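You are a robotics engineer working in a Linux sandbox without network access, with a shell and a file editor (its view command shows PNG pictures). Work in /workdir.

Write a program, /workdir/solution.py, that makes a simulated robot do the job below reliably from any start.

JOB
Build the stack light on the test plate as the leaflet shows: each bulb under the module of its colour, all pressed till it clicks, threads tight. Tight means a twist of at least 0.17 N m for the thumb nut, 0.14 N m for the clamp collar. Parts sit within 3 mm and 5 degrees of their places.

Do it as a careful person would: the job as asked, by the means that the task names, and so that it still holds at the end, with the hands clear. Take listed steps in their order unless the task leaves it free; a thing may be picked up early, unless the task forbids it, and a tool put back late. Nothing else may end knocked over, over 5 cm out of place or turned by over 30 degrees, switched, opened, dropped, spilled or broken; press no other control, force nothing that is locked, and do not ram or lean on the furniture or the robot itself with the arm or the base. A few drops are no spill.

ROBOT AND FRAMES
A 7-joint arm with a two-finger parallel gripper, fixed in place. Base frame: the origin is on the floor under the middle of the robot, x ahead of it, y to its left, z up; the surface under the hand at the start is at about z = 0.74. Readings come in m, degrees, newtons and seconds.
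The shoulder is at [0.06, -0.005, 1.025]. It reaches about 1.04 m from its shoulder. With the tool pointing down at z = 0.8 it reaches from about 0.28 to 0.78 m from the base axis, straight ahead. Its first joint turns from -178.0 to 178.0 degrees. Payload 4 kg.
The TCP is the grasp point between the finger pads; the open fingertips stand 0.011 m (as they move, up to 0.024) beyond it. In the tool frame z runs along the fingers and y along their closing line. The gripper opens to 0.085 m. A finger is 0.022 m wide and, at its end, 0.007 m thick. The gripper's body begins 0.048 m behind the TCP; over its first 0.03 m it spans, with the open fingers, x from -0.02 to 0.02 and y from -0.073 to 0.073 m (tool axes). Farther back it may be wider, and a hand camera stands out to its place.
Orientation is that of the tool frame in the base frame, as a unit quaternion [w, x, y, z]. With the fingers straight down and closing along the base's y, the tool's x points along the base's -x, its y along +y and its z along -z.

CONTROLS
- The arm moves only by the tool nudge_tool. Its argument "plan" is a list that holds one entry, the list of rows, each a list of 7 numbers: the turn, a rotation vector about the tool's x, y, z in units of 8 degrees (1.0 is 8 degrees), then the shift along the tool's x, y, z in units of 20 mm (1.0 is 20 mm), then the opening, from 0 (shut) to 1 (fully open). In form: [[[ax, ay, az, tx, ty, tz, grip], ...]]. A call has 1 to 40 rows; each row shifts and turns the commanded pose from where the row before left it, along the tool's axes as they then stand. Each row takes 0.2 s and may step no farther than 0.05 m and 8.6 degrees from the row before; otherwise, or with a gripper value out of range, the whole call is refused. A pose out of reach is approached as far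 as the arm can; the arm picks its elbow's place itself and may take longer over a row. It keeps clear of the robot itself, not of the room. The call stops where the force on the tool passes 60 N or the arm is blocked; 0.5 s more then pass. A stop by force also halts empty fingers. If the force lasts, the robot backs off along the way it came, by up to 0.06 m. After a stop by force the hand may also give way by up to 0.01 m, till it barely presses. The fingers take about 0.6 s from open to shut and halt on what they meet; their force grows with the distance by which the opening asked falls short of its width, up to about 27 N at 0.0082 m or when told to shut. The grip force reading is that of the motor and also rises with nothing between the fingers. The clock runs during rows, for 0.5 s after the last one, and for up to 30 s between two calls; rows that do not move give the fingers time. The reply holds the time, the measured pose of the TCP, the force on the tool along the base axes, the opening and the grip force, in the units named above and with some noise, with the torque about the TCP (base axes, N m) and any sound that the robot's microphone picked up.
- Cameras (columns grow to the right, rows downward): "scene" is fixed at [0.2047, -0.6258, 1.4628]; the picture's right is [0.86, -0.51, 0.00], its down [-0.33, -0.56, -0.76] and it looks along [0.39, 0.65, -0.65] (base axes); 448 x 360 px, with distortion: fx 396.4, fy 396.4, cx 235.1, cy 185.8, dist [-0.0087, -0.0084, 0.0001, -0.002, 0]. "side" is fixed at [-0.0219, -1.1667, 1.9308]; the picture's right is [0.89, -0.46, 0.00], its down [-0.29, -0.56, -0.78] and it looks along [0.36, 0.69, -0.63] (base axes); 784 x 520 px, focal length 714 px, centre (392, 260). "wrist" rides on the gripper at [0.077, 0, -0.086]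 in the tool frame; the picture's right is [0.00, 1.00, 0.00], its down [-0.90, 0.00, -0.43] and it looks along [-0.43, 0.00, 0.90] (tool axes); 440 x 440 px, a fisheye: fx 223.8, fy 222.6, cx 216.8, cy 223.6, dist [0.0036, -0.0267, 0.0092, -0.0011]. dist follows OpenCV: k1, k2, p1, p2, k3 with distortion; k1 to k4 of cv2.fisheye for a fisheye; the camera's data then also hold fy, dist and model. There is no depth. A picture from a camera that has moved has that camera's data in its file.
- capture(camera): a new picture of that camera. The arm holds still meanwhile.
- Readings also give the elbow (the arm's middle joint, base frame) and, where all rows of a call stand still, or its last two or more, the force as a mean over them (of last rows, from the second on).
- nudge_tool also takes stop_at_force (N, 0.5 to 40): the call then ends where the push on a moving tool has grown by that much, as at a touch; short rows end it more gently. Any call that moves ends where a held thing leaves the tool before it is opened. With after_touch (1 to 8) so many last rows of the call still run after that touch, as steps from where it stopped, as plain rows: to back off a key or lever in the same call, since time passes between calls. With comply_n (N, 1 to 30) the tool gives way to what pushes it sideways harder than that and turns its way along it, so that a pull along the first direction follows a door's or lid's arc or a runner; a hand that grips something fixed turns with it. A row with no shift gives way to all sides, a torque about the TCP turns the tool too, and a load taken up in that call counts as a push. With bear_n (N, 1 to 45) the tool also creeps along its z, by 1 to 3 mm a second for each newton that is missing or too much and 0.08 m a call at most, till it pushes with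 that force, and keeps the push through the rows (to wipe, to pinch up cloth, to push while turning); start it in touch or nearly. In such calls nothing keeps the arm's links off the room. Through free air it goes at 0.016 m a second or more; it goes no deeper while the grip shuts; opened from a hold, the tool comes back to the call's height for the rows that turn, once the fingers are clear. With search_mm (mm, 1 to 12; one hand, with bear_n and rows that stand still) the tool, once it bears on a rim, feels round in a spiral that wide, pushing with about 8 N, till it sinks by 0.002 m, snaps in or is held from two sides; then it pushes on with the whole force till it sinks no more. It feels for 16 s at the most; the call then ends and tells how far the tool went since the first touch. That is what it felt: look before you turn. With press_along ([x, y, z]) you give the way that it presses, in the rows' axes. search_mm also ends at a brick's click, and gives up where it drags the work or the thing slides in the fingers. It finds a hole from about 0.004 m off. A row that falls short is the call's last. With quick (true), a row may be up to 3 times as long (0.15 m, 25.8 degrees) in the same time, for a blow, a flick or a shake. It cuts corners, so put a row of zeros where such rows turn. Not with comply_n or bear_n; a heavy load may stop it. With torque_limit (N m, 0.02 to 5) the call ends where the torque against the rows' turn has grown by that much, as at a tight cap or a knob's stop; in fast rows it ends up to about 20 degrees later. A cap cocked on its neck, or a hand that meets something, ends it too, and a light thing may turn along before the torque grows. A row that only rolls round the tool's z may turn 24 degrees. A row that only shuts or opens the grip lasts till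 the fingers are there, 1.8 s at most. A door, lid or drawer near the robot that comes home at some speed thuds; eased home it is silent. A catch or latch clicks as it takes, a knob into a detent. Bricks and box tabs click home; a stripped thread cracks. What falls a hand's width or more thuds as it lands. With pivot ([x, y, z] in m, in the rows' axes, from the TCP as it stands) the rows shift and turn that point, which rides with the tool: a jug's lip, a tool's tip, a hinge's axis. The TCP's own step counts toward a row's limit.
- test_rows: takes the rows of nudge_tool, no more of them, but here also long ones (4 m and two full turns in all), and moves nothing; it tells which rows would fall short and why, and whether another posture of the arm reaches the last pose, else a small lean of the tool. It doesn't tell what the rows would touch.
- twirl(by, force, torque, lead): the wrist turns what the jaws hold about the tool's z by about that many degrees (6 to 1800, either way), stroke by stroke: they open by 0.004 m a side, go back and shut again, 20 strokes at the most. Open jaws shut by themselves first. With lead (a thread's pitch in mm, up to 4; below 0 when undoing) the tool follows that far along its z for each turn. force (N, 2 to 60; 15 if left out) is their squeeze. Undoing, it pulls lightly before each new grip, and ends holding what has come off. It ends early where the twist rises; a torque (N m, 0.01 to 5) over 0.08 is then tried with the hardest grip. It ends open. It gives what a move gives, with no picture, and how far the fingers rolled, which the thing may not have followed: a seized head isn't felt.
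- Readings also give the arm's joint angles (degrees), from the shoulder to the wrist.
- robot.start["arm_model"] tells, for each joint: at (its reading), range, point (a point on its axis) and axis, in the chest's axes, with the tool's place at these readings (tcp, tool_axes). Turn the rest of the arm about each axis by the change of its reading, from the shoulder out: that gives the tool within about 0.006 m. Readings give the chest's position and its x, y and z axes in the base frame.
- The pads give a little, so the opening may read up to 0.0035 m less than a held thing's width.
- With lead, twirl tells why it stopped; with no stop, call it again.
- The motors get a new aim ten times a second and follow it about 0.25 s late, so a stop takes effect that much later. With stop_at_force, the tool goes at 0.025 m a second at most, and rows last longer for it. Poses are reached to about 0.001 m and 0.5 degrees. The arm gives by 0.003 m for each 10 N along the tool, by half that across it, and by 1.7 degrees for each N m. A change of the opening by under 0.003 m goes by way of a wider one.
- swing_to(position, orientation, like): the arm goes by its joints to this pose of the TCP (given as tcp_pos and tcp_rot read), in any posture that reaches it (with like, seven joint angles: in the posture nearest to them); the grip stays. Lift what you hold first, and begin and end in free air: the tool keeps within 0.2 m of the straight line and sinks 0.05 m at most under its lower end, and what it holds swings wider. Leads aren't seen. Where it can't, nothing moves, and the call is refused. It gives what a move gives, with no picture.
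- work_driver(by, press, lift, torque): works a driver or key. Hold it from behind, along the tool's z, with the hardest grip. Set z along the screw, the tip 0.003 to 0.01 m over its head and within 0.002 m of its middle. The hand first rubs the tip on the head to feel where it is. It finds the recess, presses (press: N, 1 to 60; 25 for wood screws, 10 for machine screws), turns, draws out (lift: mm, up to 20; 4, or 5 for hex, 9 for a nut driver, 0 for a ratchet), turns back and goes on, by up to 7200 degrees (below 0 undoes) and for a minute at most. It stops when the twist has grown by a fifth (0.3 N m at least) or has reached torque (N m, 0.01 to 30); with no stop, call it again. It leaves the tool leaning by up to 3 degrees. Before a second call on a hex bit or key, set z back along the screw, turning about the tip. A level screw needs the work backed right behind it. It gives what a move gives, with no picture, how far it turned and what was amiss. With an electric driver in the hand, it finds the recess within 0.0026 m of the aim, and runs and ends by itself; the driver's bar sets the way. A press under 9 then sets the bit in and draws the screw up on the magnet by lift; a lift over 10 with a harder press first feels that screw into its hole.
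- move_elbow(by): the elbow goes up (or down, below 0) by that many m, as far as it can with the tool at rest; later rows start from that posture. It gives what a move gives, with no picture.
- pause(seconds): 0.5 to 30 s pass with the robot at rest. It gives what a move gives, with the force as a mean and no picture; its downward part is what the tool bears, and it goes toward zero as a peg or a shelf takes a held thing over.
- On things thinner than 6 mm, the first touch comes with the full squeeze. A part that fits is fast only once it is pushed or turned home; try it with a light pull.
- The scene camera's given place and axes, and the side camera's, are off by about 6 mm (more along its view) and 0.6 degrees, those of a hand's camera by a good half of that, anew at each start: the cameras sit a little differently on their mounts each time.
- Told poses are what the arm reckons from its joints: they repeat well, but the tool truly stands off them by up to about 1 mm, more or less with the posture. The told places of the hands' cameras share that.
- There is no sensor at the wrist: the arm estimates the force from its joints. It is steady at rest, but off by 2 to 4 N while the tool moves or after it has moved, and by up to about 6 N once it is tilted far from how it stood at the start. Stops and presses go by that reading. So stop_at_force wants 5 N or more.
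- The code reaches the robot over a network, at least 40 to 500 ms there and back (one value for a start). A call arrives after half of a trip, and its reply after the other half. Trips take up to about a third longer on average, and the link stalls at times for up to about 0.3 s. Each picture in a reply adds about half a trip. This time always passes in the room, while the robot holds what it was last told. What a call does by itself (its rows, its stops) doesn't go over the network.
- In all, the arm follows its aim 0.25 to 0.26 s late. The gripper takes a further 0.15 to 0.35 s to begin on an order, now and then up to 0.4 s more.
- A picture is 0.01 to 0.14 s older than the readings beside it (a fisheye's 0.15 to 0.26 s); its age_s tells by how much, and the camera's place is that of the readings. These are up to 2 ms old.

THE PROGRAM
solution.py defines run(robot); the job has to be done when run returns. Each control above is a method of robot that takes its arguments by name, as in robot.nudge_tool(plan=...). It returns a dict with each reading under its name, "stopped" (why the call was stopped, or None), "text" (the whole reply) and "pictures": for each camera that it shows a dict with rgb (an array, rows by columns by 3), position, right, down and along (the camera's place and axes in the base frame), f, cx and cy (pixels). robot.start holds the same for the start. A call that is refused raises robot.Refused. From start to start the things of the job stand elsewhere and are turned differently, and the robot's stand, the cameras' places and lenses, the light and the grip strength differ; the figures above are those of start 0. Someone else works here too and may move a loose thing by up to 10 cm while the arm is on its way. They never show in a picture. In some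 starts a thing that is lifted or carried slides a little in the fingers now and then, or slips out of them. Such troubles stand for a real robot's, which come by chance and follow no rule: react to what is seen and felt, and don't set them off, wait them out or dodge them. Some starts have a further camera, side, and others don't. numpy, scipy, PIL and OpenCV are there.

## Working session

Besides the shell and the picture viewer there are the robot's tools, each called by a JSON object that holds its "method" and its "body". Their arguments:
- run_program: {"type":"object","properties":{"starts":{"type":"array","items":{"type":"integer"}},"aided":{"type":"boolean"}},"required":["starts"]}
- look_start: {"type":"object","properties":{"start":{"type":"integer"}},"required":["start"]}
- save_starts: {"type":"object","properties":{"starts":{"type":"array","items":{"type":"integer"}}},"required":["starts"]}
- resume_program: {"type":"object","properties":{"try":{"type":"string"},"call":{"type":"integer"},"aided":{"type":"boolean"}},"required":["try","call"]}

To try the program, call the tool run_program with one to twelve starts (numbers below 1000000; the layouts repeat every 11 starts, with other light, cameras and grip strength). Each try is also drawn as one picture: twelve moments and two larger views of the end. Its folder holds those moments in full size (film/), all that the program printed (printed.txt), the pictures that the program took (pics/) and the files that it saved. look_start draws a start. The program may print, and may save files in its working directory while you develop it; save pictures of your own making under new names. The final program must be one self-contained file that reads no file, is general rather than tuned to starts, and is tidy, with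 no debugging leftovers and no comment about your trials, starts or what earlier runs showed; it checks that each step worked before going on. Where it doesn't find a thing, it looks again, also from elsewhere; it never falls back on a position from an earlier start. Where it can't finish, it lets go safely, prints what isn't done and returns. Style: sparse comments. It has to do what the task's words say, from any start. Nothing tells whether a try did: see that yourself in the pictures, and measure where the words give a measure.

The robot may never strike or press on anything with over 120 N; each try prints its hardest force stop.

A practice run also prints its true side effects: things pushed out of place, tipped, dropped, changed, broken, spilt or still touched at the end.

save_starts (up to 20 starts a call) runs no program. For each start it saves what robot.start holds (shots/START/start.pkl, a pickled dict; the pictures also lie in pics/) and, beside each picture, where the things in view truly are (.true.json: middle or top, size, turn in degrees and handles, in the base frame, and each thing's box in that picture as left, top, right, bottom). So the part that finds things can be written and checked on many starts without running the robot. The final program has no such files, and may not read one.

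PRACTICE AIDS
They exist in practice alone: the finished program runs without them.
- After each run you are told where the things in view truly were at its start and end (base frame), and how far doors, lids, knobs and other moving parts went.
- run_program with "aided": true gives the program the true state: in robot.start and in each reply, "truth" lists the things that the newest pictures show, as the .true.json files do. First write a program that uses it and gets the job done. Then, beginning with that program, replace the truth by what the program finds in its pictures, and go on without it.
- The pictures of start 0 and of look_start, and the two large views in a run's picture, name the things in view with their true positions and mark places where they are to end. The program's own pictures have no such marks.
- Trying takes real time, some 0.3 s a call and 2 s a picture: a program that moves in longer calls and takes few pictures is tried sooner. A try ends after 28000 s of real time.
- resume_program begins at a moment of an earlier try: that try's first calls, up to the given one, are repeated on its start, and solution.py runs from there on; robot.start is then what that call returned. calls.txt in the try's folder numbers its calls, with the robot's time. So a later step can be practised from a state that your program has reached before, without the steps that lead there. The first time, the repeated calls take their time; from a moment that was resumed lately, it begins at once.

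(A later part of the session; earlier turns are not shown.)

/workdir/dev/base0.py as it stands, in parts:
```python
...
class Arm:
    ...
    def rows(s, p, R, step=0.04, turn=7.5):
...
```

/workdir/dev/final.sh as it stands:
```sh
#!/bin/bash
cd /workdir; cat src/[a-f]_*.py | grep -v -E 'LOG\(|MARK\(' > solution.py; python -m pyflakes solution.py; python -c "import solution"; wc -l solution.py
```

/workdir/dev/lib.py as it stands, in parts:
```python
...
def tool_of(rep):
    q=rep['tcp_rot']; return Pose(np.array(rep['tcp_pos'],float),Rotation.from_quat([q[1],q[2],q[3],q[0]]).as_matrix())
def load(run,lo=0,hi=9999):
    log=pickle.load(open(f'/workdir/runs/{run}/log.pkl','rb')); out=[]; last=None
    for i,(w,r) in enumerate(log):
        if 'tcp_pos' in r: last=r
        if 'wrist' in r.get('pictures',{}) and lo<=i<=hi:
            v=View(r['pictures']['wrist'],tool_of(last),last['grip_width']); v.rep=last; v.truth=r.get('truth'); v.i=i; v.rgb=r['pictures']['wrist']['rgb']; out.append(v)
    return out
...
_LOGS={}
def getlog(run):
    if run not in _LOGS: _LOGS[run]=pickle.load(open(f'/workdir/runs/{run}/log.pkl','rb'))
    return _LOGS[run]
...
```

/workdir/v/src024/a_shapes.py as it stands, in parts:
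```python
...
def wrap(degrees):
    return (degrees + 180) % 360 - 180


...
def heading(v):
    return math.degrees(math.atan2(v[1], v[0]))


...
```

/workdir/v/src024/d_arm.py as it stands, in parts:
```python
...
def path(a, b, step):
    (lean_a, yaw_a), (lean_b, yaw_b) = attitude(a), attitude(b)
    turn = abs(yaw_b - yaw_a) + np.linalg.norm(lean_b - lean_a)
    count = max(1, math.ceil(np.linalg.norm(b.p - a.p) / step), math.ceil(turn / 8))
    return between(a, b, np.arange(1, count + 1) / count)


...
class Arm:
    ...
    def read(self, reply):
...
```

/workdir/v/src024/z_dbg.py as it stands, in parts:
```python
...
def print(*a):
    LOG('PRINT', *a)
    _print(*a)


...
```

```bash
cd /workdir; python - <<'EOF'
import pickle
log=pickle.load(open('runs/024_start104/log.pkl','rb'))
for i in (57,63,66,69,70,71): print(i,log[i][0],'\n',log[i][1]['text'][:900],'\n')
log=pickle.load(open('runs/023_start60/log.pkl','rb'))
t=[x for w,r in log for x in r.get('truth') or [] if 'nut' in x['name']]; print(t[0]); print(t[-1])
EOF
cat > solution.py <<'EOF'
import numpy as np
def run(robot):
    def nut():
        t=robot.capture(camera='wrist')['truth']
        x=min((x for x in t if 'nut' in x['name']),key=lambda x:abs(x['centre'][1]-0.116))
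        return x['yaw']
    def series(step,n):
        for i in range(n):
            rs=[robot.nudge_tool(plan=[[[0,0,step/8,0,0,0,0]]+[[0]*7]*3])]+[robot.pause(seconds=1) for _ in range(5)]
            m=np.array([r['moment'][2] for r in rs]); f=np.mean([r['force'] for r in rs],0)
            print(step,'j7 %.1f'%rs[-1]['joint angles'][6],'nut',nut(),'m %.3f sd %.3f'%(m.mean(),m.std()),'f',f.round(1))
    print('start',nut())
    robot.nudge_tool(plan=[[[0]*7]*2])
    series(0,1); series(2,6); series(-2,22); series(2,28)
EOF
```

```text
57 twirl {'lead': 0.8, 'by': 1800, 'torque': 0.2} 
 time_s: 191.2
tcp_pos: [0.5589, 0.1163, 0.7861]
tcp_rot: [0.004, 0.088, 0.996, -0.002]
force: [-0.3, 0.9, -0.5]
mean force: [-0.66, 1.0, -0.47]
moment: [-0.26, 0.09, 0.05]
grip_width: 0.0352
gripper_force: 0.1
joint angles: [41.3, 52.7, 48.7, 93.5, -46.1, 55.4, -166.5]
elbow: [0.3189, 0.2171, 1.2764]
chest position: [0.0, -0.0001, 1.0249]
chest axes: [[1.0, 0.0, 0.0], [0.0, 1.0, 0.0], [0.0, 0.0, 1.0]]
fingers rolled: 930.0
strokes: 6 

63 twirl {'lead': 0.8, 'by': 1800, 'torque': 0.2} 
 time_s: 293.1
tcp_pos: [0.5592, 0.1159, 0.7825]
tcp_rot: [0.0, 0.871, -0.491, -0.001]
force: [0.3, 1.1, 3.3]
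mean force: [0.58, 1.03, 2.83]
moment: [-0.24, 0.12, -0.04]
grip_width: 0.0352
gripper_force: 0.0
joint angles: [14.9, 45.1, 3.2, 91.8, -3.3, 43.3, -68.9]
elbow: [0.3502, 0.0711, 1.322]
chest position: [0.0, -0.0001, 1.0249]
chest axes: [[1.0, 0.0, 0.0], [0.0, 1.0, 0.0], [0.0, 0.0, 1.0]]
fingers rolled: 300.0
strokes: 4
stopped: the twist at the wrist rose to the torque asked for 

66 twirl {'lead': 0.8, 'by': 120, 'force': 60, 'torque': 0.4} 
 time_s: 305.5
tcp_pos: [0.5583, 0.1164, 0.7813]
tcp_rot: [0.002, -0.642, 0.767, 0.001]
force: [0.8, 1.0, 1.0]
mean force: [1.09, 0.97, 1.01]
moment: [-0.16, 0.24, 0.05]
grip_width: 0.0365
gripper_force: 0.1
joint angles: [23.4, 45.7, 17.2, 92.8, -18.0, 44.2, -98.2]
elbow: [0.3399, 0.1151, 1.318]
chest position: [0.0, -0.0001, 1.0249]
chest axes: [[1.0, 0.0, 0.0], [0.0, 1.0, 0.0], [0.0, 0.0, 1.0]]
fingers rolled: 120.0
strokes: 2 

69 twirl {'lead': 0.8, 'by': 120, 'force': 60, 'torque': 0.4} 
 time_s: 317.3
tcp_pos: [0.5588, 0.1169, 0.7823]
tcp_rot: [0.001, -0.639, 0.769, 0.0]
force: [0.0, 0.0, 0.8]
mean force: [0.15, 0.29, 1.02]
moment: [-0.09, 0.03, 0.06]
grip_width: 0.0355
gripper_force: 0.1
joint angles: [26.5, 46.2, 22.1, 92.8, -22.5, 45.3, -95.2]
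elbow: [0.3361, 0.1311, 1.3139]
chest position: [0.0, -0.0001, 1.0249]
chest axes: [[1.0, 0.0, 0.0], [0.0, 1.0, 0.0], [0.0, 0.0, 1.0]]
fingers rolled: 120.0
strokes: 2 

70 nudge_tool {'plan': 7} 
 time_s: 319.6
tcp_pos: [0.5593, 0.117, 0.7818]
tcp_rot: [0.003, 1.0, 0.01, 0.002]
force: [-0.5, 1.4, 0.8]
moment: [-0.22, 0.08, 0.06]
grip_width: 0.0325
gripper_force: 0.1
joint angles: [8.5, 45.6, -7.9, 91.7, 8.9, 43.2, -19.4]
elbow: [0.358, 0.0391, 1.3197]
joints allow a turn about the tool's z of: [210.0, -240.0]
chest position: [0.0, -0.0001, 1.0249]
chest axes: [[1.0, 0.0, 0.0], [0.0, 1.0, 0.0], [0.0, 0.0, 1.0]] 

71 nudge_tool {'plan': 5, 'stop_at_force': 6} 
 time_s: 321.2
tcp_pos: [0.5586, 0.1167, 0.7821]
tcp_rot: [-0.002, 0.985, 0.173, -0.001]
force: [2.1, 0.0, 0.3]
mean force: [1.86, 0.31, 0.47]
moment: [-0.13, 0.44, 0.04]
grip_width: 0.0325
gripper_force: 0.0
joint angles: [4.8, 46.2, -13.3, 91.5, 13.5, 44.0, -4.0]
elbow: [0.362, 0.0201, 1.317]
joints allow a turn about the tool's z of: [230.0, -220.0]
chest position: [0.0, -0.0001, 1.0249]
chest axes: [[1.0, 0.0, 0.0], [0.0, 1.0, 0.0], [0.0, 0.0, 1.0]] 

{'name': 'thumb nut', 'centre': [0.428, 0.261, 0.747], 'size': [0.024, 0.024, 0.014], 'yaw': 71.0, 'tilt': 0, 'foot_top_z': [0.74, 0.754]}
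{'name': 'thumb nut', 'centre': [0.558, 0.116, 0.761], 'size': [0.024, 0.024, 0.014], 'yaw': 58.0, 'tilt': 0, 'foot_top_z': [0.754, 0.768]}
```

{"method": "resume_program", "body": {"try": "024_start104", "call": 71, "aided": true}}

```text
start 104: the program ran to its end; ended at 880 s after 401 calls; force stops 0; side effects: tower nut is still touched; picture: runs/029_start104/film.png
truly, at the start (base frame, m): tower foot middle [0.697, -0.054, 0.756], turned 134.0 degrees; thumb nut middle [0.428, 0.261, 0.747], turned 71.0 degrees; thumb nut middle [0.408, 0.086, 0.747], turned -50.0 degrees; tower pole middle [0.598, -0.18, 0.781], turned -90.0 degrees; clamp collar middle [0.522, -0.204, 0.747], turned 171.0 degrees; terminal housing middle [0.515, 0.362, 0.761], turned 44.0 degrees; led bulb middle [0.713, 0.134, 0.755], turned 146.0 degrees; light module middle [0.537, 0.52, 0.761], turned -80.0 degrees; led bulb middle [0.659, 0.367, 0.755], turned 47.0 degrees; light module middle [0.323, 0.27, 0.761], turned -165.0 degrees; led bulb middle [0.346, 0.001, 0.755], turned -26.0 degrees; light module middle [0.425, 0.403, 0.761], turned -47.0 degrees; led bulb middle [0.433, -0.109, 0.755], turned 116.0 degrees; light module middle [0.318, 0.424, 0.761], turned 67.0 degrees; buzzer middle [0.657, 0.216, 0.756], turned 40.0 degrees; top cap middle [0.723, 0.348, 0.749], turned -109.0 degrees
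truly, at the end (base frame, m): tower foot middle [0.559, 0.171, 0.764], turned 90.0 degrees; thumb nut middle [0.558, 0.116, 0.761], turned 41.0 degrees; thumb nut middle [0.408, 0.086, 0.747], turned -50.0 degrees; tower pole middle [0.598, -0.18, 0.781], turned -90.0 degrees; clamp collar middle [0.522, -0.204, 0.747], turned 171.0 degrees; terminal housing middle [0.515, 0.362, 0.761], turned 44.0 degrees; led bulb middle [0.713, 0.134, 0.755], turned 146.0 degrees; light module middle [0.537, 0.52, 0.761], turned -80.0 degrees; led bulb middle [0.659, 0.367, 0.755], turned 47.0 degrees; light module middle [0.323, 0.27, 0.761], turned -165.0 degrees; led bulb middle [0.346, 0.001, 0.755], turned -26.0 degrees; light module middle [0.425, 0.403, 0.761], turned -47.0 degrees; led bulb middle [0.433, -0.109, 0.755], turned 116.0 degrees; light module middle [0.318, 0.424, 0.761], turned 67.0 degrees; buzzer middle [0.657, 0.216, 0.756], turned 40.0 degrees; top cap middle [0.723, 0.348, 0.749], turned -109.0 degrees
j7 -4.5 nut 35.0 m -0.112 sd 0.090 f [ 0.3 -2.   1.2]
-2 j7 -2.6 nut 36.0 m -0.080 sd 0.041 f [ 0.7 -2.2  2. ]
-2 j7 -1.2 nut 37.0 m -0.130 sd 0.079 f [ 0.8 -2.9  1.5]
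-2 j7 0.2 nut 38.0 m -0.080 sd 0.077 f [ 0.5 -2.9  2. ]
-2 j7 2.0 nut 39.0 m -0.040 sd 0.091 f [ 1.3 -2.4  2.2]
-2 j7 3.4 nut 41.0 m -0.058 sd 0.046 f [ 1.6 -3.5  2.8]
-2 j7 4.9 nut 43.0 m -0.135 sd 0.066 f [ 2.  -3.7  2.4]
-2 j7 6.7 nut 46.0 m -0.012 sd 0.083 f [ 0.4 -2.2  1.2]
-2 j7 8.1 nut 48.0 m -0.112 sd 0.051 f [ 0.8 -2.5  0.6]
-2 j7 9.7 nut 50.0 m -0.140 sd 0.065 f [ 0.8 -2.5  1.2]
-2 j7 11.2 nut 52.0 m -0.050 sd 0.030 f [ 1.1 -1.8  1.2]
-2 j7 12.9 nut 55.0 m -0.012 sd 0.026 f [ 0.8 -1.1 -0.3]
-2 j7 14.8 nut 57.0 m -0.078 sd 0.023 f [ 1.6 -1.   0.4]
-2 j7 16.4 nut 59.0 m -0.095 sd 0.011 f [ 1.8 -1.1  0.8]
-2 j7 17.9 nut 61.0 m -0.048 sd 0.009 f [ 2.  -1.1  1.5]
-2 j7 19.1 nut 63.0 m -0.030 sd 0.012 f [ 1.9 -1.3  1.7]
-2 j7 20.8 nut 65.0 m -0.017 sd 0.005 f [ 2.8 -2.4  2.2]
2 j7 19.4 nut 63.0 m -0.003 sd 0.021 f [ 2.2 -1.5  2.3]
2 j7 18.0 nut 62.0 m 0.067 sd 0.009 f [ 2.2 -1.9  2.1]
2 j7 16.4 nut 60.0 m 0.007 sd 0.031 f [ 2.8 -2.1  2.3]
2 j7 15.0 nut 58.0 m 0.055 sd 0.021 f [ 2.9 -1.8  2.5]
2 j7 13.4 nut 57.0 m 0.068 sd 0.034 f [ 2.9 -2.1  2.3]
2 j7 11.6 nut 55.0 m 0.123 sd 0.067 f [ 2.9 -2.8  1.7]
2 j7 10.2 nut 53.0 m 0.092 sd 0.033 f [ 3.4 -1.8  0.8]
2 j7 8.4 nut 51.0 m 0.175 sd 0.053 f [ 3.6 -1.   0.8]
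2 j7 7.1 nut 50.0 m 0.150 sd 0.074 f [ 4.  -1.   0.5]
2 j7 5.4 nut 49.0 m 0.083 sd 0.053 f [ 4.2 -1.8  1.7]
2 j7 4.0 nut 47.0 m 0.158 sd 0.042 f [ 4.4 -2.2  1.4]
2 j7 2.4 nut 46.0 m 0.062 sd 0.083 f [ 3.4 -1.4  1.6]
2 j7 0.9 nut 44.0 m 0.103 sd 0.059 f [ 4.8 -1.8  1.6]
2 j7 -0.7 nut 43.0 m 0.148 sd 0.068 f [ 3.9 -2.2  1.6]
2 j7 -2.3 nut 41.0 m 0.133 sd 0.081 f [ 3.5 -1.5  1.7]
2 j7 -3.9 nut 40.0 m 0.070 sd 0.071 f [ 2.3 -2.3  0.7]
2 j7 -5.0 nut 40.0 m 0.077 sd 0.086 f [ 2.2 -1.1 -0.4]
2 j7 -6.9 nut 39.0 m 0.048 sd 0.087 f [ 2.1 -1.2 -0.2]
2 j7 -8.4 nut 39.0 m 0.035 sd 0.096 f [ 2.2 -2.5  0.3]
2 j7 -10.1 nut 39.0 m 0.078 sd 0.069 f [ 2.7 -3.1  0.5]
2 j7 -12.5 nut 39.0 m 0.018 sd 0.076 f [ 2.  -2.2  0.7]
2 j7 -14.2 nut 39.0 m 0.035 sd 0.083 f [ 1.8 -1.7 -0.1]
2 j7 -15.7 nut 39.0 m 0.023 sd 0.052 f [ 0.6 -3.1 -0. ]
2 j7 -17.1 nut 39.0 m 0.013 sd 0.068 f [ 1.1 -2.5 -0.5]
2 j7 -18.7 nut 40.0 m 0.022 sd 0.080 f [ 1.7 -2.2  0. ]
2 j7 -19.9 nut 40.0 m 0.013 sd 0.076 f [ 2.  -2.4  0.1]
2 j7 -21.4 nut 41.0 m 0.113 sd 0.072 f [ 2.1 -1.2  0.3]
2 j7 -23.1 nut 41.0 m 0.112 sd 0.079 f [1.5 1.3 1. ]
```

```bash
cd /workdir; dev/final.sh 2>/dev/null; head -16 runs/029_start104/printed.txt; cat > dev/w1.py <<'EOF'
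exec(open('dev/lib.py').read())
import os,re
for d in sorted(glob.glob('runs/016*')+glob.glob('runs/019*')+glob.glob('runs/023*')+glob.glob('runs/015*')):
    run=os.path.basename(d); log=getlog(run)
    tw=[i for i,(w,r) in enumerate(log) if w.startswith('twirl')]
    if not tw or not any(r.get('truth') for w,r in log): print(run,'no truth'); _LOGS.clear(); continue
    groups=[[tw[0]]]
    for i in tw[1:]:
        if i-groups[-1][-1]<=9: groups[-1].append(i)
        else: groups.append([i])
    F=max(r.get('gripper_force',0) for w,r in log); out=[]
    for g in groups:
        name='nut' if '0.8' in log[g[0]][0] else 'collar'; xy=np.array(log[g[0]][1]['tcp_pos'][:2])
        def yaw(rng):
            for j in rng:
                if log[j][0].startswith('capture'):
                    for x in log[j][1].get('truth') or []:
                        if name in x['name'] and np.linalg.norm(np.array(x['centre'][:2])-xy)<0.006: return x['yaw'],x['centre'][2],j
        a,b=yaw(range(g[0],max(g[0]-14,0),-1)),yaw(range(g[-1],len(log)))
        if a and b: out.append(f"{name} {wrap(a[0]-b[0]):.0f}")
    print(run,'F %.0f'%F,out,flush=True); _LOGS.clear()
EOF
python dev/w1.py
```

```text
1839 solution.py
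start 39.0
0 j7 -4.0 nut 38.0 m 0.098 sd 0.096 f [ 2.2 -1.1  0.6]
2 j7 -5.8 nut 37.0 m 0.258 sd 0.074 f [ 3.2 -1.5 -0. ]
2 j7 -7.4 nut 37.0 m 0.195 sd 0.126 f [ 2.9 -1.2  0.8]
2 j7 -8.9 nut 36.0 m 0.173 sd 0.093 f [ 2.7 -0.9  1.4]
2 j7 -10.5 nut 36.0 m 0.063 sd 0.090 f [ 2.6 -2.1  1.3]
2 j7 -12.0 nut 36.0 m 0.180 sd 0.093 f [ 2.4 -2.6  0.4]
2 j7 -13.8 nut 36.0 m 0.113 sd 0.052 f [ 1.6 -2.   0.9]
-2 j7 -12.0 nut 36.0 m 0.043 sd 0.109 f [ 0.7 -2.2  0.6]
-2 j7 -10.5 nut 36.0 m 0.162 sd 0.115 f [ 1.4 -1.4  0.3]
-2 j7 -8.8 nut 36.0 m 0.080 sd 0.064 f [ 1.5 -2.2  0.8]
-2 j7 -7.3 nut 35.0 m 0.070 sd 0.100 f [ 1.  -2.9  0.8]
-2 j7 -5.6 nut 35.0 m 0.070 sd 0.074 f [ 0.7 -2.9  0.9]
-2 j7 -4.5 nut 35.0 m -0.112 sd 0.090 f [ 0.3 -2.   1.2]
-2 j7 -2.6 nut 36.0 m -0.080 sd 0.041 f [ 0.7 -2.2  2. ]
-2 j7 -1.2 nut 37.0 m -0.130 sd 0.079 f [ 0.8 -2.9  1.5]
015_start12 F 43 ['nut 31', 'nut 29', 'collar -1']
015_start15 F 26 ['nut 14', 'nut 15', 'collar 0']
015_start17 F 29 ['nut 20', 'nut 22', 'collar 0']
015_start18 F 24 ['nut 17', 'nut 17', 'collar 0']
015_start19 F 26 ['nut 20', 'nut 29', 'collar -1']
015_start20 F 40 ['nut 25', 'nut 25', 'collar -1']
015_start21 F 32 ['nut 25', 'nut 24', 'collar 88']
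015_start22 F 25 ['nut 20', 'nut 21', 'collar -1']
016_start23 F 35 ['nut 25', 'nut 15', 'collar -4']
016_start24 F 30 ['nut 19', 'nut 24', 'collar 0']
016_start25 F 36 ['nut 22', 'nut 33', 'collar -2']
016_start26 F 32 ['nut 20', 'nut 19', 'collar 0']
016_start27 F 31 ['nut 25', 'nut 25', 'collar -1']
016_start28 F 39 ['nut 31', 'nut 33', 'collar -1']
016_start29 F 42 ['nut 29', 'nut 34', 'collar -3']
016_start30 F 40 ['nut -44', 'nut 34', 'collar -1']
016_start31 F 40 ['nut 29', 'nut 29', 'collar -1']
016_start32 F 27 ['nut 130', 'nut 19', 'collar 1']
016_start33 F 39 ['nut 31', 'nut 30', 'collar -1']
016_start37 F 31 ['nut 26']
019_start44 F 38 ['nut 28', 'nut 27', 'collar 0']
019_start45 F 44 ['nut 32', 'nut 31', 'collar 0']
019_start46 F 38 ['nut 29', 'nut 27', 'collar -1']
019_start47 F 31 ['nut 16', 'nut 25', 'collar 0']
019_start48 F 26 ['nut 15', 'nut 17', 'collar 1']
019_start49 F 36 ['nut 24', 'nut 33', 'collar 0']
019_start50 F 36 ['nut 28', 'nut 24', 'collar 0']
019_start51 F 44 ['nut 28', 'nut 31', 'collar -1']
019_start52 F 31 ['nut 14', 'nut 26', 'collar -1']
019_start53 F 35 ['nut 30', 'nut 28', 'collar -1']
019_start54 F 37 ['nut 28', 'nut 28', 'collar -1']
023_start55 F 24 ['nut 19', 'nut 20', 'collar -1']
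023_start56 F 40 ['nut 27', 'nut 29']
023_start57 F 44 ['nut 30', 'nut 29', 'collar 0']
023_start58 F 35 ['nut 25', 'nut 28', 'collar -1']
023_start59 F 34 ['nut 25', 'nut 25', 'collar -1']
023_start60 F 41 ['nut 30', 'nut 33', 'collar -1']
023_start61 F 33 ['nut 24', 'nut 33']
023_start62 F 22 ['nut 24', 'nut 9', 'collar 0']
023_start63 F 30 ['nut 23', 'nut 27', 'collar 0']
023_start64 F 22 ['nut 21', 'nut 12']
023_start65 no truth
023_start67 F 38 ['nut 28', 'nut 26', 'collar -1']
```

```bash
cd /workdir; cat > dev/w2.py <<'EOF'
exec(open('dev/lib.py').read())
import os
for d in sorted(glob.glob('runs/024*')):
    run=os.path.basename(d); log=getlog(run)
    tw=[i for i,(w,r) in enumerate(log) if w.startswith('twirl')]
    print(run,'F %.0f'%max(r.get('gripper_force',0) for w,r in log),tw[:5],np.round(log[tw[0]][1]['tcp_pos'],3),[log[i][0][:40] for i in range(tw[0]-3,tw[0])]); _LOGS.clear()
EOF
python dev/w2.py; cat runs/024_start104/calls.txt | sed -n 52,60p
```

```text
024_start100 F 36 [59, 62, 65, 68, 71] [0.559 0.067 0.784] ["capture {'camera': 'wrist'}", "nudge_tool {'plan': 10, 'stop_at_force':", "nudge_tool {'plan': 8, 'bear_n': 7, 'pre"]
024_start101 F 34 [57, 60, 63, 66, 69] [0.658 0.016 0.786] ["capture {'camera': 'wrist'}", "nudge_tool {'plan': 10, 'stop_at_force':", "nudge_tool {'plan': 8, 'bear_n': 7, 'pre"]
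024_start102 F 37 [57, 60, 63, 66, 69] [ 0.608 -0.134  0.785] ["capture {'camera': 'wrist'}", "nudge_tool {'plan': 10, 'stop_at_force':", "nudge_tool {'plan': 8, 'bear_n': 7, 'pre"]
024_start103 F 27 [57, 60, 63, 66, 69] [ 0.558 -0.034  0.788] ["capture {'camera': 'wrist'}", "nudge_tool {'plan': 10, 'stop_at_force':", "nudge_tool {'plan': 9, 'bear_n': 7, 'pre"]
024_start104 F 36 [57, 60, 63, 66, 69] [0.559 0.116 0.786] ["capture {'camera': 'wrist'}", "nudge_tool {'plan': 10, 'stop_at_force':", "nudge_tool {'plan': 8, 'bear_n': 7, 'pre"]
024_start105 F 24 [67, 70, 73, 76, 79] [0.558 0.116 0.786] ["capture {'camera': 'wrist'}", "nudge_tool {'plan': 10, 'stop_at_force':", "nudge_tool {'plan': 8, 'bear_n': 7, 'pre"]
024_start106 F 26 [56, 59, 62, 65, 68] [0.559 0.065 0.786] ["capture {'camera': 'wrist'}", "nudge_tool {'plan': 10, 'stop_at_force':", "nudge_tool {'plan': 9, 'bear_n': 7, 'pre"]
024_start107 F 37 [55, 58, 61, 64, 67] [ 0.558 -0.184  0.787] ["capture {'camera': 'wrist'}", "nudge_tool {'plan': 10, 'stop_at_force':", "nudge_tool {'plan': 8, 'bear_n': 7, 'pre"]
024_start108 F 32 [54, 57, 60, 63, 66] [0.558 0.116 0.787] ["capture {'camera': 'wrist'}", "nudge_tool {'plan': 10, 'stop_at_force':", "nudge_tool {'plan': 8, 'bear_n': 7, 'pre"]
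024_start109 F 28 [57, 60, 63, 66, 69] [0.607 0.117 0.787] ["capture {'camera': 'wrist'}", "nudge_tool {'plan': 10, 'stop_at_force':", "nudge_tool {'plan': 8, 'bear_n': 7, 'pre"]
024_start110 F 23 [56, 59, 62, 65, 68] [0.557 0.016 0.787] ["capture {'camera': 'wrist'}", "nudge_tool {'plan': 10, 'stop_at_force':", "nudge_tool {'plan': 8, 'bear_n': 7, 'pre"]
024_start111 F 31 [57, 60, 63, 66, 69] [0.558 0.066 0.788] ["capture {'camera': 'wrist'}", "nudge_tool {'plan': 10, 'stop_at_force':", "nudge_tool {'plan': 9, 'bear_n': 7, 'pre"]
52 121.7 s nudge_tool
53 123.7 s nudge_tool
54 123.8 s capture
55 126.7 s nudge_tool
56 128.9 s nudge_tool
57 191.2 s twirl
58 194.3 s nudge_tool
59 196.4 s nudge_tool
60 258.4 s twirl
```

```bash
cd /workdir; cat > solution.py <<'EOF'
import numpy as np
def run(robot):
    xy=np.array(robot.start['tcp_pos'][:2])
    def nut():
        t=robot.capture(camera='wrist')['truth']
        x=min((x for x in t if 'nut' in x['name']),key=lambda x:np.linalg.norm(np.array(x['centre'][:2])-xy))
        return x['yaw']
    def roll(deg,n=1):
        return robot.nudge_tool(plan=[[[0,0,deg/8/n,0,0,0,0]]*n])['moment'][2]
    print('start',nut())
    robot.nudge_tool(plan=[[[0]*7]*2])
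    print('on', [roll(5,2) for _ in range(6)], nut())
    for level in range(11):
        up,down=[],[]
        for k in range(4):
            down.append(roll(-5,2)); 
            if k==3: a=nut()
            up.append(roll(5,2))
        b=nut()
        print('yaw',a,b,'level %.3f'%((np.mean(up)-np.mean(down))/2),up,down)
        roll(-5,2)
EOF
```

```text
(no output)
```

{"method": "resume_program", "body": {"try": "024_start107", "call": 69, "aided": true}}

```text
start 107: the program ran to its end; ended at 455 s after 130 calls; force stops 0; side effects: tower nut is still touched; picture: runs/030_start107/film.png
truly, at the start (base frame, m): tower foot middle [0.667, 0.069, 0.756], turned 19.0 degrees; thumb nut middle [0.373, -0.377, 0.747], turned -58.0 degrees; thumb nut middle [0.628, -0.228, 0.747], turned 0.0 degrees; tower pole middle [0.598, -0.48, 0.781], turned -90.0 degrees; clamp collar middle [0.681, -0.377, 0.747], turned -29.0 degrees; terminal housing middle [0.431, -0.211, 0.761], turned 124.0 degrees; led bulb middle [0.64, -0.175, 0.755], turned 109.0 degrees; light module middle [0.504, 0.162, 0.761], turned -33.0 degrees; led bulb middle [0.721, -0.199, 0.755], turned 2.0 degrees; light module middle [0.72, -0.131, 0.761], turned 98.0 degrees; led bulb middle [0.666, -0.098, 0.755], turned 102.0 degrees; light module middle [0.682, -0.033, 0.761], turned -84.0 degrees; led bulb middle [0.744, -0.298, 0.755], turned -33.0 degrees; light module middle [0.603, 0.19, 0.761], turned 143.0 degrees; buzzer middle [0.483, 0.045, 0.756], turned -125.0 degrees; top cap middle [0.791, 0.118, 0.749], turned 91.0 degrees
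truly, at the end (base frame, m): tower foot middle [0.558, -0.13, 0.764], turned -90.0 degrees; thumb nut middle [0.373, -0.377, 0.747], turned -58.0 degrees; thumb nut middle [0.558, -0.184, 0.761], turned 78.0 degrees; tower pole middle [0.598, -0.48, 0.781], turned -90.0 degrees; clamp collar middle [0.681, -0.377, 0.747], turned -29.0 degrees; terminal housing middle [0.431, -0.211, 0.761], turned 124.0 degrees; led bulb middle [0.64, -0.175, 0.755], turned 109.0 degrees; light module middle [0.504, 0.162, 0.761], turned -33.0 degrees; led bulb middle [0.721, -0.199, 0.755], turned 2.0 degrees; light module middle [0.72, -0.131, 0.761], turned 98.0 degrees; led bulb middle [0.666, -0.098, 0.755], turned 102.0 degrees; light module middle [0.682, -0.033, 0.761], turned -84.0 degrees; led bulb middle [0.744, -0.298, 0.755], turned -33.0 degrees; light module middle [0.603, 0.19, 0.761], turned 143.0 degrees; buzzer middle [0.483, 0.045, 0.756], turned -125.0 degrees; top cap middle [0.791, 0.118, 0.749], turned 91.0 degrees
start 22.0
on [0.55, 0.56, 0.38, 0.49, 0.43, 0.35] 21.0
yaw 25.0 24.0 level 0.289 [0.44, 0.44, 0.43, 0.46] [-0.19, -0.05, -0.07, -0.23]
yaw 32.0 31.0 level 0.249 [0.45, 0.46, 0.46, 0.51] [-0.01, -0.02, -0.01, -0.07]
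yaw 38.0 34.0 level 0.165 [0.41, 0.45, 0.39, 0.29] [-0.06, 0.16, 0.11, 0.01]
yaw 43.0 39.0 level 0.113 [0.43, 0.45, 0.18, 0.35] [0.11, 0.16, 0.05, 0.19]
yaw 49.0 44.0 level 0.064 [0.22, 0.22, 0.16, 0.33] [0.1, 0.17, 0.03, 0.12]
yaw 53.0 49.0 level 0.047 [0.13, 0.31, 0.47, 0.28] [0.09, 0.16, 0.23, 0.33]
yaw 58.0 54.0 level 0.011 [0.27, 0.19, 0.27, 0.2] [0.31, 0.13, 0.19, 0.21]
yaw 63.0 59.0 level 0.050 [0.11, 0.19, 0.16, 0.2] [0.11, 0.06, 0.05, 0.04]
yaw 68.0 64.0 level 0.015 [0.15, 0.12, 0.3, 0.11] [0.22, 0.01, 0.17, 0.16]
yaw 73.0 68.0 level -0.012 [0.07, 0.16, 0.13, 0.17] [0.08, 0.11, 0.17, 0.27]
yaw 78.0 73.0 level 0.010 [0.09, 0.05, 0.13, 0.16] [0.12, 0.05, 0.08, 0.1]
```

```bash
cd /workdir; cat > dev/w3.py <<'EOF'
exec(open('dev/lib.py').read())
def turned(run):
    """Tool turn between each pick and the first twirl that follows."""
    log=getlog(run); out=[]; pick=None; prev=-99
    for i,(w,r) in enumerate(log):
        if 'tcp_pos' not in r: continue
        if w.startswith('twirl'):
            if i-prev>9: out.append((i,round(wrap(heading(tool_of(last).R[:,0])-pick))))
            prev=i
        elif r['gripper_force']>15 and last['gripper_force']<5 and i-prev>9: pick=heading(tool_of(r).R[:,0])
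        last=r
    return out
if __name__=='__main__':
    for run in sys.argv[1:]: print(run,turned(run)); _LOGS.clear()
EOF
python dev/w3.py 024_start104 024_start107 024_start110 024_start105 024_start106 024_start103 024_start109
cat > solution.py <<'EOF'
import numpy as np
def run(robot):
    xy=np.array(robot.start['tcp_pos'][:2]); g=robot.start['grip_width']/0.085
    def nut():
        t=robot.capture(camera='wrist')['truth']
        x=min((x for x in t if 'nut' in x['name']),key=lambda x:np.linalg.norm(np.array(x['centre'][:2])-xy))
        return x['yaw']
    def roll(deg,n,grip=0,**k):
        return robot.nudge_tool(plan=[[[0,0,deg/8/n,0,0,0,grip]]*n],**k)
    def stroke(deg,n,**k):
        m0=robot.nudge_tool(plan=[[[0]*7]*2])['moment'][2]
        r=roll(deg,n,**k); y=nut()
        m1=robot.nudge_tool(plan=[[[0]*6+[g]]*2])['moment'][2]
        print('stroke',deg,n,k,'m',m0,r['moment'][2],m1,'F',r['gripper_force'],r['stopped'],r.get('heard'),'nut',y,nut())
        roll(-deg,int(deg/20)+1,g)
    print('start',nut())
    for deg,n in ((10,10),(10,10),(10,2),(10,2),(30,6),(30,6),(48,4),(48,4),(48,2),(48,2),(96,4),(96,4)): stroke(deg,n)
EOF
```

```text
024_start104 [(57, -16), (85, -7), (132, 44)]
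024_start107 [(55, 45), (85, 45), (151, 30)]
024_start110 [(56, 15), (85, 45), (130, 30)]
024_start105 [(67, 30), (96, 0), (142, 15)]
024_start106 [(56, -1), (85, 30), (162, 0)]
024_start103 [(57, 0), (85, 16), (132, 29)]
024_start109 [(57, -15), (86, 30), (134, 30)]
```

{"method": "resume_program", "body": {"try": "024_start110", "call": 70, "aided": true}}

```text
start 110: the program ran to its end; ended at 402 s after 73 calls; force stops 0; side effects: none; picture: runs/031_start110/film.png
truly, at the start (base frame, m): tower foot middle [0.705, -0.152, 0.756], turned -178.0 degrees; thumb nut middle [0.408, -0.264, 0.747], turned 65.0 degrees; thumb nut middle [0.676, -0.063, 0.747], turned 4.0 degrees; tower pole middle [0.598, -0.28, 0.781], turned -90.0 degrees; clamp collar middle [0.361, -0.119, 0.747], turned -130.0 degrees; terminal housing middle [0.41, 0.116, 0.761], turned -143.0 degrees; led bulb middle [0.486, 0.068, 0.755], turned 5.0 degrees; light module middle [0.521, 0.225, 0.761], turned -83.0 degrees; led bulb middle [0.719, -0.305, 0.755], turned 50.0 degrees; light module middle [0.688, 0.379, 0.761], turned 61.0 degrees; led bulb middle [0.507, -0.063, 0.755], turned -126.0 degrees; light module middle [0.726, 0.288, 0.761], turned 160.0 degrees; led bulb middle [0.433, -0.195, 0.755], turned 63.0 degrees; light module middle [0.504, 0.358, 0.761], turned -150.0 degrees; buzzer middle [0.655, 0.09, 0.756], turned 78.0 degrees; top cap middle [0.76, 0.206, 0.749], turned 167.0 degrees
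truly, at the end (base frame, m): tower foot middle [0.559, 0.07, 0.764], turned -90.0 degrees; thumb nut middle [0.408, -0.264, 0.747], turned 65.0 degrees; thumb nut middle [0.558, 0.016, 0.761], turned 8.0 degrees; tower pole middle [0.598, -0.28, 0.781], turned -90.0 degrees; clamp collar middle [0.361, -0.119, 0.747], turned -130.0 degrees; terminal housing middle [0.41, 0.116, 0.761], turned -143.0 degrees; led bulb middle [0.486, 0.068, 0.755], turned 5.0 degrees; light module middle [0.521, 0.225, 0.761], turned -83.0 degrees; led bulb middle [0.719, -0.305, 0.755], turned 50.0 degrees; light module middle [0.688, 0.379, 0.761], turned 61.0 degrees; led bulb middle [0.507, -0.063, 0.755], turned -126.0 degrees; light module middle [0.726, 0.288, 0.761], turned 160.0 degrees; led bulb middle [0.433, -0.195, 0.755], turned 63.0 degrees; light module middle [0.504, 0.358, 0.761], turned -150.0 degrees; buzzer middle [0.655, 0.09, 0.756], turned 78.0 degrees; top cap middle [0.76, 0.206, 0.749], turned 167.0 degrees
start 10.0
stroke 10 10 {} m 0.06 -0.04 0.04 F 23.6 None None nut 10.0 10.0
stroke 10 10 {} m 0.01 0.02 0.08 F 22.9 None None nut 10.0 10.0
stroke 10 2 {} m 0.05 -0.04 -0.01 F 22.9 None None nut 10.0 10.0
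stroke 10 2 {} m -0.07 0.15 0.15 F 22.4 None None nut 10.0 10.0
stroke 30 6 {} m -0.03 -0.01 -0.1 F 22.6 None None nut 10.0 10.0
stroke 30 6 {} m 0.11 0.12 0.1 F 22.7 None None nut 10.0 10.0
stroke 48 4 {} m 0.07 0.22 0.07 F 22.1 None None nut 9.0 9.0
stroke 48 4 {} m 0.1 0.25 0.05 F 22.1 None None nut 9.0 9.0
stroke 48 2 {} m -0.05 0.18 0.0 F 22.4 None None nut 9.0 9.0
stroke 48 2 {} m 0.08 0.25 0.0 F 22.7 None None nut 9.0 9.0
stroke 96 4 {} m -0.1 0.12 0.12 F 22.3 None None nut 9.0 9.0
stroke 96 4 {} m -0.02 0.08 0.01 F 22.9 None None nut 8.0 8.0
```

```bash
cd /workdir; cat > solution.py <<'EOF'
import numpy as np
def run(robot):
    xy=np.array(robot.start['tcp_pos'][:2]); g=0.034/0.085
    def nut():
        t=robot.capture(camera='wrist')['truth']
        x=min((x for x in t if 'nut' in x['name']),key=lambda x:np.linalg.norm(np.array(x['centre'][:2])-xy))
        return x['yaw']
    from scipy.spatial.transform import Rotation as Ro
    def pose(r):
        w,*v=r['tcp_rot']; return np.array(r['tcp_pos']),Ro.from_quat([*v,w])
    P0,R0=pose(robot.start); S={'r':robot.start}
    def go(targets,grip,**k):
        p,R=pose(S['r']); rows=[]
        for roll,off,lean in targets:
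            Rr=R0*Ro.from_rotvec([0,0,roll],degrees=True); q=P0+Rr.apply(np.array(off)/1000); Q=Rr*Ro.from_rotvec([*lean,0],degrees=True)
            n=int(max((R.inv()*Q).magnitude()*57.3/7,np.linalg.norm(q-p)/0.02))+1
            dv=(R.inv()*Q).as_rotvec(degrees=True)/n; dp=(q-p)/n
            for i in range(n):
                rows.append([*map(float,dv/8),*map(float,R.inv().apply(dp)/0.02),grip]); R=R*Ro.from_rotvec(dv,degrees=True)
            p=q
        S['r']=robot.nudge_tool(plan=[rows],**k); return S['r']
    def trial(name,off0=(0,0,0),off=None,lean=(0,0),by=42,grip=0):
        off=off or off0
        go([(0,off0,(0,0))],g)
        S['r']=robot.nudge_tool(plan=[[[0]*6+[grip]]*2])
        r=go([(0,off,lean)]+[(a,off,lean) for a in range(6,by+1,6)],grip)
        print(name,'f',np.round(r['force'],1),'m',r['moment'][2],'w',r['grip_width'],'F',r['gripper_force'],r['stopped'],r.get('heard'),'nut',nut())
        S['r']=robot.nudge_tool(plan=[[[0]*6+[g]]*2]); go([(0,(0,0,0),(0,0))],g)
    print('start',nut(),P0)
    trial('plain'); trial('up3',(0,0,-3)); trial('up6',(0,0,-6)); trial('down2',(0,0,2))
    trial('x4',(4,0,0)); trial('x8',(8,0,0)); trial('x10',(10,0,0))
    trial('y2',off=(0,2,0)); trial('y4',off=(0,4,0)); trial('y-4',off=(0,-4,0))
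    trial('cock x3',lean=(3,0)); trial('cock x8',(0,0,-1),lean=(8,0)); trial('lean y8',(0,0,-1),lean=(0,8))
    for k in range(3):
        S['r']=robot.nudge_tool(plan=[[[0,0,3,0,0,0,0]]*5]); print('impact',nut())
        S['r']=robot.nudge_tool(plan=[[[0]*6+[g]]*2]); go([(0,(0,0,0),(0,0))],g)
EOF
```

```text
(no output)
```

{"method": "resume_program", "body": {"try": "024_start110", "call": 70, "aided": true}}

```text
start 110: the program ran to its end; ended at 464 s after 91 calls; force stops 0; side effects: none; picture: runs/032_start110/film.png
truly, at the start (base frame, m): tower foot middle [0.705, -0.152, 0.756], turned -178.0 degrees; thumb nut middle [0.408, -0.264, 0.747], turned 65.0 degrees; thumb nut middle [0.676, -0.063, 0.747], turned 4.0 degrees; tower pole middle [0.598, -0.28, 0.781], turned -90.0 degrees; clamp collar middle [0.361, -0.119, 0.747], turned -130.0 degrees; terminal housing middle [0.41, 0.116, 0.761], turned -143.0 degrees; led bulb middle [0.486, 0.068, 0.755], turned 5.0 degrees; light module middle [0.521, 0.225, 0.761], turned -83.0 degrees; led bulb middle [0.719, -0.305, 0.755], turned 50.0 degrees; light module middle [0.688, 0.379, 0.761], turned 61.0 degrees; led bulb middle [0.507, -0.063, 0.755], turned -126.0 degrees; light module middle [0.726, 0.288, 0.761], turned 160.0 degrees; led bulb middle [0.433, -0.195, 0.755], turned 63.0 degrees; light module middle [0.504, 0.358, 0.761], turned -150.0 degrees; buzzer middle [0.655, 0.09, 0.756], turned 78.0 degrees; top cap middle [0.76, 0.206, 0.749], turned 167.0 degrees
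truly, at the end (base frame, m): tower foot middle [0.559, 0.07, 0.764], turned -90.0 degrees; thumb nut middle [0.408, -0.264, 0.747], turned 65.0 degrees; thumb nut middle [0.558, 0.016, 0.761], turned 6.0 degrees; tower pole middle [0.598, -0.28, 0.781], turned -90.0 degrees; clamp collar middle [0.361, -0.119, 0.747], turned -130.0 degrees; terminal housing middle [0.41, 0.116, 0.761], turned -143.0 degrees; led bulb middle [0.486, 0.068, 0.755], turned 5.0 degrees; light module middle [0.521, 0.225, 0.761], turned -83.0 degrees; led bulb middle [0.719, -0.305, 0.755], turned 50.0 degrees; light module middle [0.688, 0.379, 0.761], turned 61.0 degrees; led bulb middle [0.507, -0.063, 0.755], turned -126.0 degrees; light module middle [0.726, 0.288, 0.761], turned 160.0 degrees; led bulb middle [0.433, -0.195, 0.755], turned 63.0 degrees; light module middle [0.504, 0.358, 0.761], turned -150.0 degrees; buzzer middle [0.655, 0.09, 0.756], turned 78.0 degrees; top cap middle [0.76, 0.206, 0.749], turned 167.0 degrees
start 10.0 [0.5571 0.0156 0.7824]
plain f [-0.4  2.3 -2.1] m 0.21 w 0.0231 F 22.9 None None nut 10.0
up3 f [-0.4  2.7 -1.4] m -0.04 w 0.0231 F 22.9 None None nut 10.0
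up6 f [ 0.3  0.5 -1.3] m 0.17 w 0.0231 F 23.0 None None nut 10.0
down2 f [-0.4  1.2 -2.7] m 0.2 w 0.0231 F 22.9 None None nut 9.0
x4 f [ 2.5  4.8 -2.7] m 0.13 w 0.0231 F 23.2 None None nut 9.0
x8 f [ 4.3  1.1 -2.2] m 0.18 w 0.0231 F 23.4 None None nut 9.0
x10 f [ 7.5 -1.7 -1.6] m 0.1 w 0.0231 F 22.9 None None nut 9.0
y2 f [ 1.2  4.4 -1.5] m 0.19 w 0.0234 F 22.8 None None nut 8.0
y4 f [-0.4  6.8  0. ] m 0.11 w 0.0234 F 22.2 None None nut 8.0
y-4 f [-0.6 -4.1  1.3] m -0.06 w 0.0234 F 22.5 None None nut 8.0
cock x3 f [ 1.5 -1.2 -2.1] m -0.02 w 0.0234 F 22.3 None None nut 8.0
cock x8 f [-1.5 -2.4 -1.4] m -0.08 w 0.0241 F 22.9 None None nut 8.0
lean y8 f [ 1.5  1.9 -1.4] m 0.05 w 0.0234 F 23.2 None None nut 7.0
impact 7.0
impact 7.0
impact 6.0
```

```bash
cd /workdir; cp solution.py dev/x_twist1.py; dev/final.sh 2>/dev/null
```

```text
1839 solution.py
```

```bash
cd /workdir; cat > solution.py <<'EOF'
import numpy as np
def run(robot):
    xy=np.array(robot.start['tcp_pos'][:2]); g=0.033/0.085
    def nut():
        t=robot.capture(camera='wrist')['truth']
        x=min((x for x in t if 'nut' in x['name']),key=lambda x:np.linalg.norm(np.array(x['centre'][:2])-xy))
        return x['yaw']
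    R=lambda deg,grip,n=1:[[0,0,deg/8,0,0,0,grip]]*n
    go=lambda rows,**k: robot.nudge_tool(plan=[rows],**k)
    def say(name,r): print(name,'t',r['time_s'],'j7',r['joint angles'][6],'m',r['moment'][2],r['stopped'],r.get('heard'),'nut',nut())
    say('start',robot.start)
    for k in range(3):
        for _ in range(2): r=go((R(15,0,6)+R(0,g)+R(-22.5,g,4))*3)
        say('impact x6',r)
    for k in range(2):
        go(R(0,0,2))
        for _ in range(3): r=go(R(0.5,0,40))
        go(R(0,g,2)); r=go(R(-20,g,3)); say('slow 60',r)
    for k in range(2):
        for _ in range(2): r=go((R(0,0)+R(24,0,4)+R(0,0)+R(0,g)+R(-24,g,4)+R(0,g))*3)
        say('fast x6',r)
    for k in range(2):
        for _ in range(2): r=go((R(0,0)+R(3,0,4)+R(0,0)+R(0,g)+R(-12,g)+R(0,g))*4)
        say('short x8',r)
    def roll(deg,n=2): return go(R(deg/n,0,n))['moment'][2]
    go(R(0,0,2))
    for level in range(10):
        up,down=[],[]
        for k in range(8):
            down.append(roll(-6))
            if k==7: a=nut()
            up.append(roll(6))
        print('yaw',a,nut(),'level %.3f +- %.3f'%((np.mean(up)-np.mean(down))/2,np.std(np.array(up)-down)/2/7**.5),'mid %.2f'%np.mean(up+down))
        roll(-4)
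EOF
```

```text
(no output)
```

{"method": "resume_program", "body": {"try": "024_start110", "call": 70, "aided": true}}

```text
start 110: the program ran to its end; ended at 742 s after 227 calls; force stops 0; side effects: tower nut is still touched; picture: runs/033_start110/film.png
truly, at the start (base frame, m): tower foot middle [0.705, -0.152, 0.756], turned -178.0 degrees; thumb nut middle [0.408, -0.264, 0.747], turned 65.0 degrees; thumb nut middle [0.676, -0.063, 0.747], turned 4.0 degrees; tower pole middle [0.598, -0.28, 0.781], turned -90.0 degrees; clamp collar middle [0.361, -0.119, 0.747], turned -130.0 degrees; terminal housing middle [0.41, 0.116, 0.761], turned -143.0 degrees; led bulb middle [0.486, 0.068, 0.755], turned 5.0 degrees; light module middle [0.521, 0.225, 0.761], turned -83.0 degrees; led bulb middle [0.719, -0.305, 0.755], turned 50.0 degrees; light module middle [0.688, 0.379, 0.761], turned 61.0 degrees; led bulb middle [0.507, -0.063, 0.755], turned -126.0 degrees; light module middle [0.726, 0.288, 0.761], turned 160.0 degrees; led bulb middle [0.433, -0.195, 0.755], turned 63.0 degrees; light module middle [0.504, 0.358, 0.761], turned -150.0 degrees; buzzer middle [0.655, 0.09, 0.756], turned 78.0 degrees; top cap middle [0.76, 0.206, 0.749], turned 167.0 degrees
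truly, at the end (base frame, m): tower foot middle [0.559, 0.07, 0.764], turned -90.0 degrees; thumb nut middle [0.408, -0.264, 0.747], turned 65.0 degrees; thumb nut middle [0.558, 0.016, 0.761], turned 34.0 degrees; tower pole middle [0.598, -0.28, 0.781], turned -90.0 degrees; clamp collar middle [0.361, -0.119, 0.747], turned -130.0 degrees; terminal housing middle [0.41, 0.116, 0.761], turned -143.0 degrees; led bulb middle [0.486, 0.068, 0.755], turned 5.0 degrees; light module middle [0.521, 0.225, 0.761], turned -83.0 degrees; led bulb middle [0.719, -0.305, 0.755], turned 50.0 degrees; light module middle [0.688, 0.379, 0.761], turned 61.0 degrees; led bulb middle [0.507, -0.063, 0.755], turned -126.0 degrees; light module middle [0.726, 0.288, 0.761], turned 160.0 degrees; led bulb middle [0.433, -0.195, 0.755], turned 63.0 degrees; light module middle [0.504, 0.358, 0.761], turned -150.0 degrees; buzzer middle [0.655, 0.09, 0.756], turned 78.0 degrees; top cap middle [0.76, 0.206, 0.749], turned 167.0 degrees
start t 323.6 j7 -16.3 m 0.02 None None nut 10.0
impact x6 t 343.7 j7 -18.1 m -0.06 None None nut 7.0
impact x6 t 363.4 j7 -18.8 m 0.15 None None nut 5.0
impact x6 t 383.6 j7 -17.8 m 0.08 None None nut 3.0
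slow 60 t 414.6 j7 -34.4 m 0.0 None None nut 1.0
slow 60 t 445.5 j7 -45.1 m 0.0 None None nut 0.0
fast x6 t 472.9 j7 -30.3 m 0.03 None None nut -1.0
fast x6 t 500.3 j7 -29.5 m -0.03 None None nut -2.0
short x8 t 525.0 j7 -29.7 m -0.05 None None nut -3.0
short x8 t 548.9 j7 -29.4 m -0.01 None None nut -3.0
yaw -3.0 -3.0 level 0.209 +- 0.019 mid -0.02
yaw -1.0 -1.0 level 0.203 +- 0.011 mid 0.02
yaw 2.0 2.0 level 0.152 +- 0.012 mid 0.06
yaw 4.0 4.0 level 0.093 +- 0.013 mid -0.03
yaw 7.0 7.0 level 0.105 +- 0.022 mid -0.11
yaw 10.0 10.0 level 0.126 +- 0.014 mid -0.05
yaw 24.0 19.0 level 0.133 +- 0.024 mid 0.06
yaw 28.0 22.0 level 0.060 +- 0.016 mid 0.07
yaw 32.0 26.0 level 0.044 +- 0.020 mid 0.05
yaw 36.0 30.0 level 0.027 +- 0.014 mid 0.09
```

```bash
cd /workdir; cp solution.py dev/x_twist2.py; dev/final.sh 2>/dev/null; cat runs/033_start110/printed.txt
```

```text
1839 solution.py
start t 323.6 j7 -16.3 m 0.02 None None nut 10.0
impact x6 t 343.7 j7 -18.1 m -0.06 None None nut 7.0
impact x6 t 363.4 j7 -18.8 m 0.15 None None nut 5.0
impact x6 t 383.6 j7 -17.8 m 0.08 None None nut 3.0
slow 60 t 414.6 j7 -34.4 m 0.0 None None nut 1.0
slow 60 t 445.5 j7 -45.1 m 0.0 None None nut 0.0
fast x6 t 472.9 j7 -30.3 m 0.03 None None nut -1.0
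fast x6 t 500.3 j7 -29.5 m -0.03 None None nut -2.0
short x8 t 525.0 j7 -29.7 m -0.05 None None nut -3.0
short x8 t 548.9 j7 -29.4 m -0.01 None None nut -3.0
yaw -3.0 -3.0 level 0.209 +- 0.019 mid -0.02
yaw -1.0 -1.0 level 0.203 +- 0.011 mid 0.02
yaw 2.0 2.0 level 0.152 +- 0.012 mid 0.06
yaw 4.0 4.0 level 0.093 +- 0.013 mid -0.03
yaw 7.0 7.0 level 0.105 +- 0.022 mid -0.11
yaw 10.0 10.0 level 0.126 +- 0.014 mid -0.05
yaw 24.0 19.0 level 0.133 +- 0.024 mid 0.06
yaw 28.0 22.0 level 0.060 +- 0.016 mid 0.07
yaw 32.0 26.0 level 0.044 +- 0.020 mid 0.05
yaw 36.0 30.0 level 0.027 +- 0.014 mid 0.09
```

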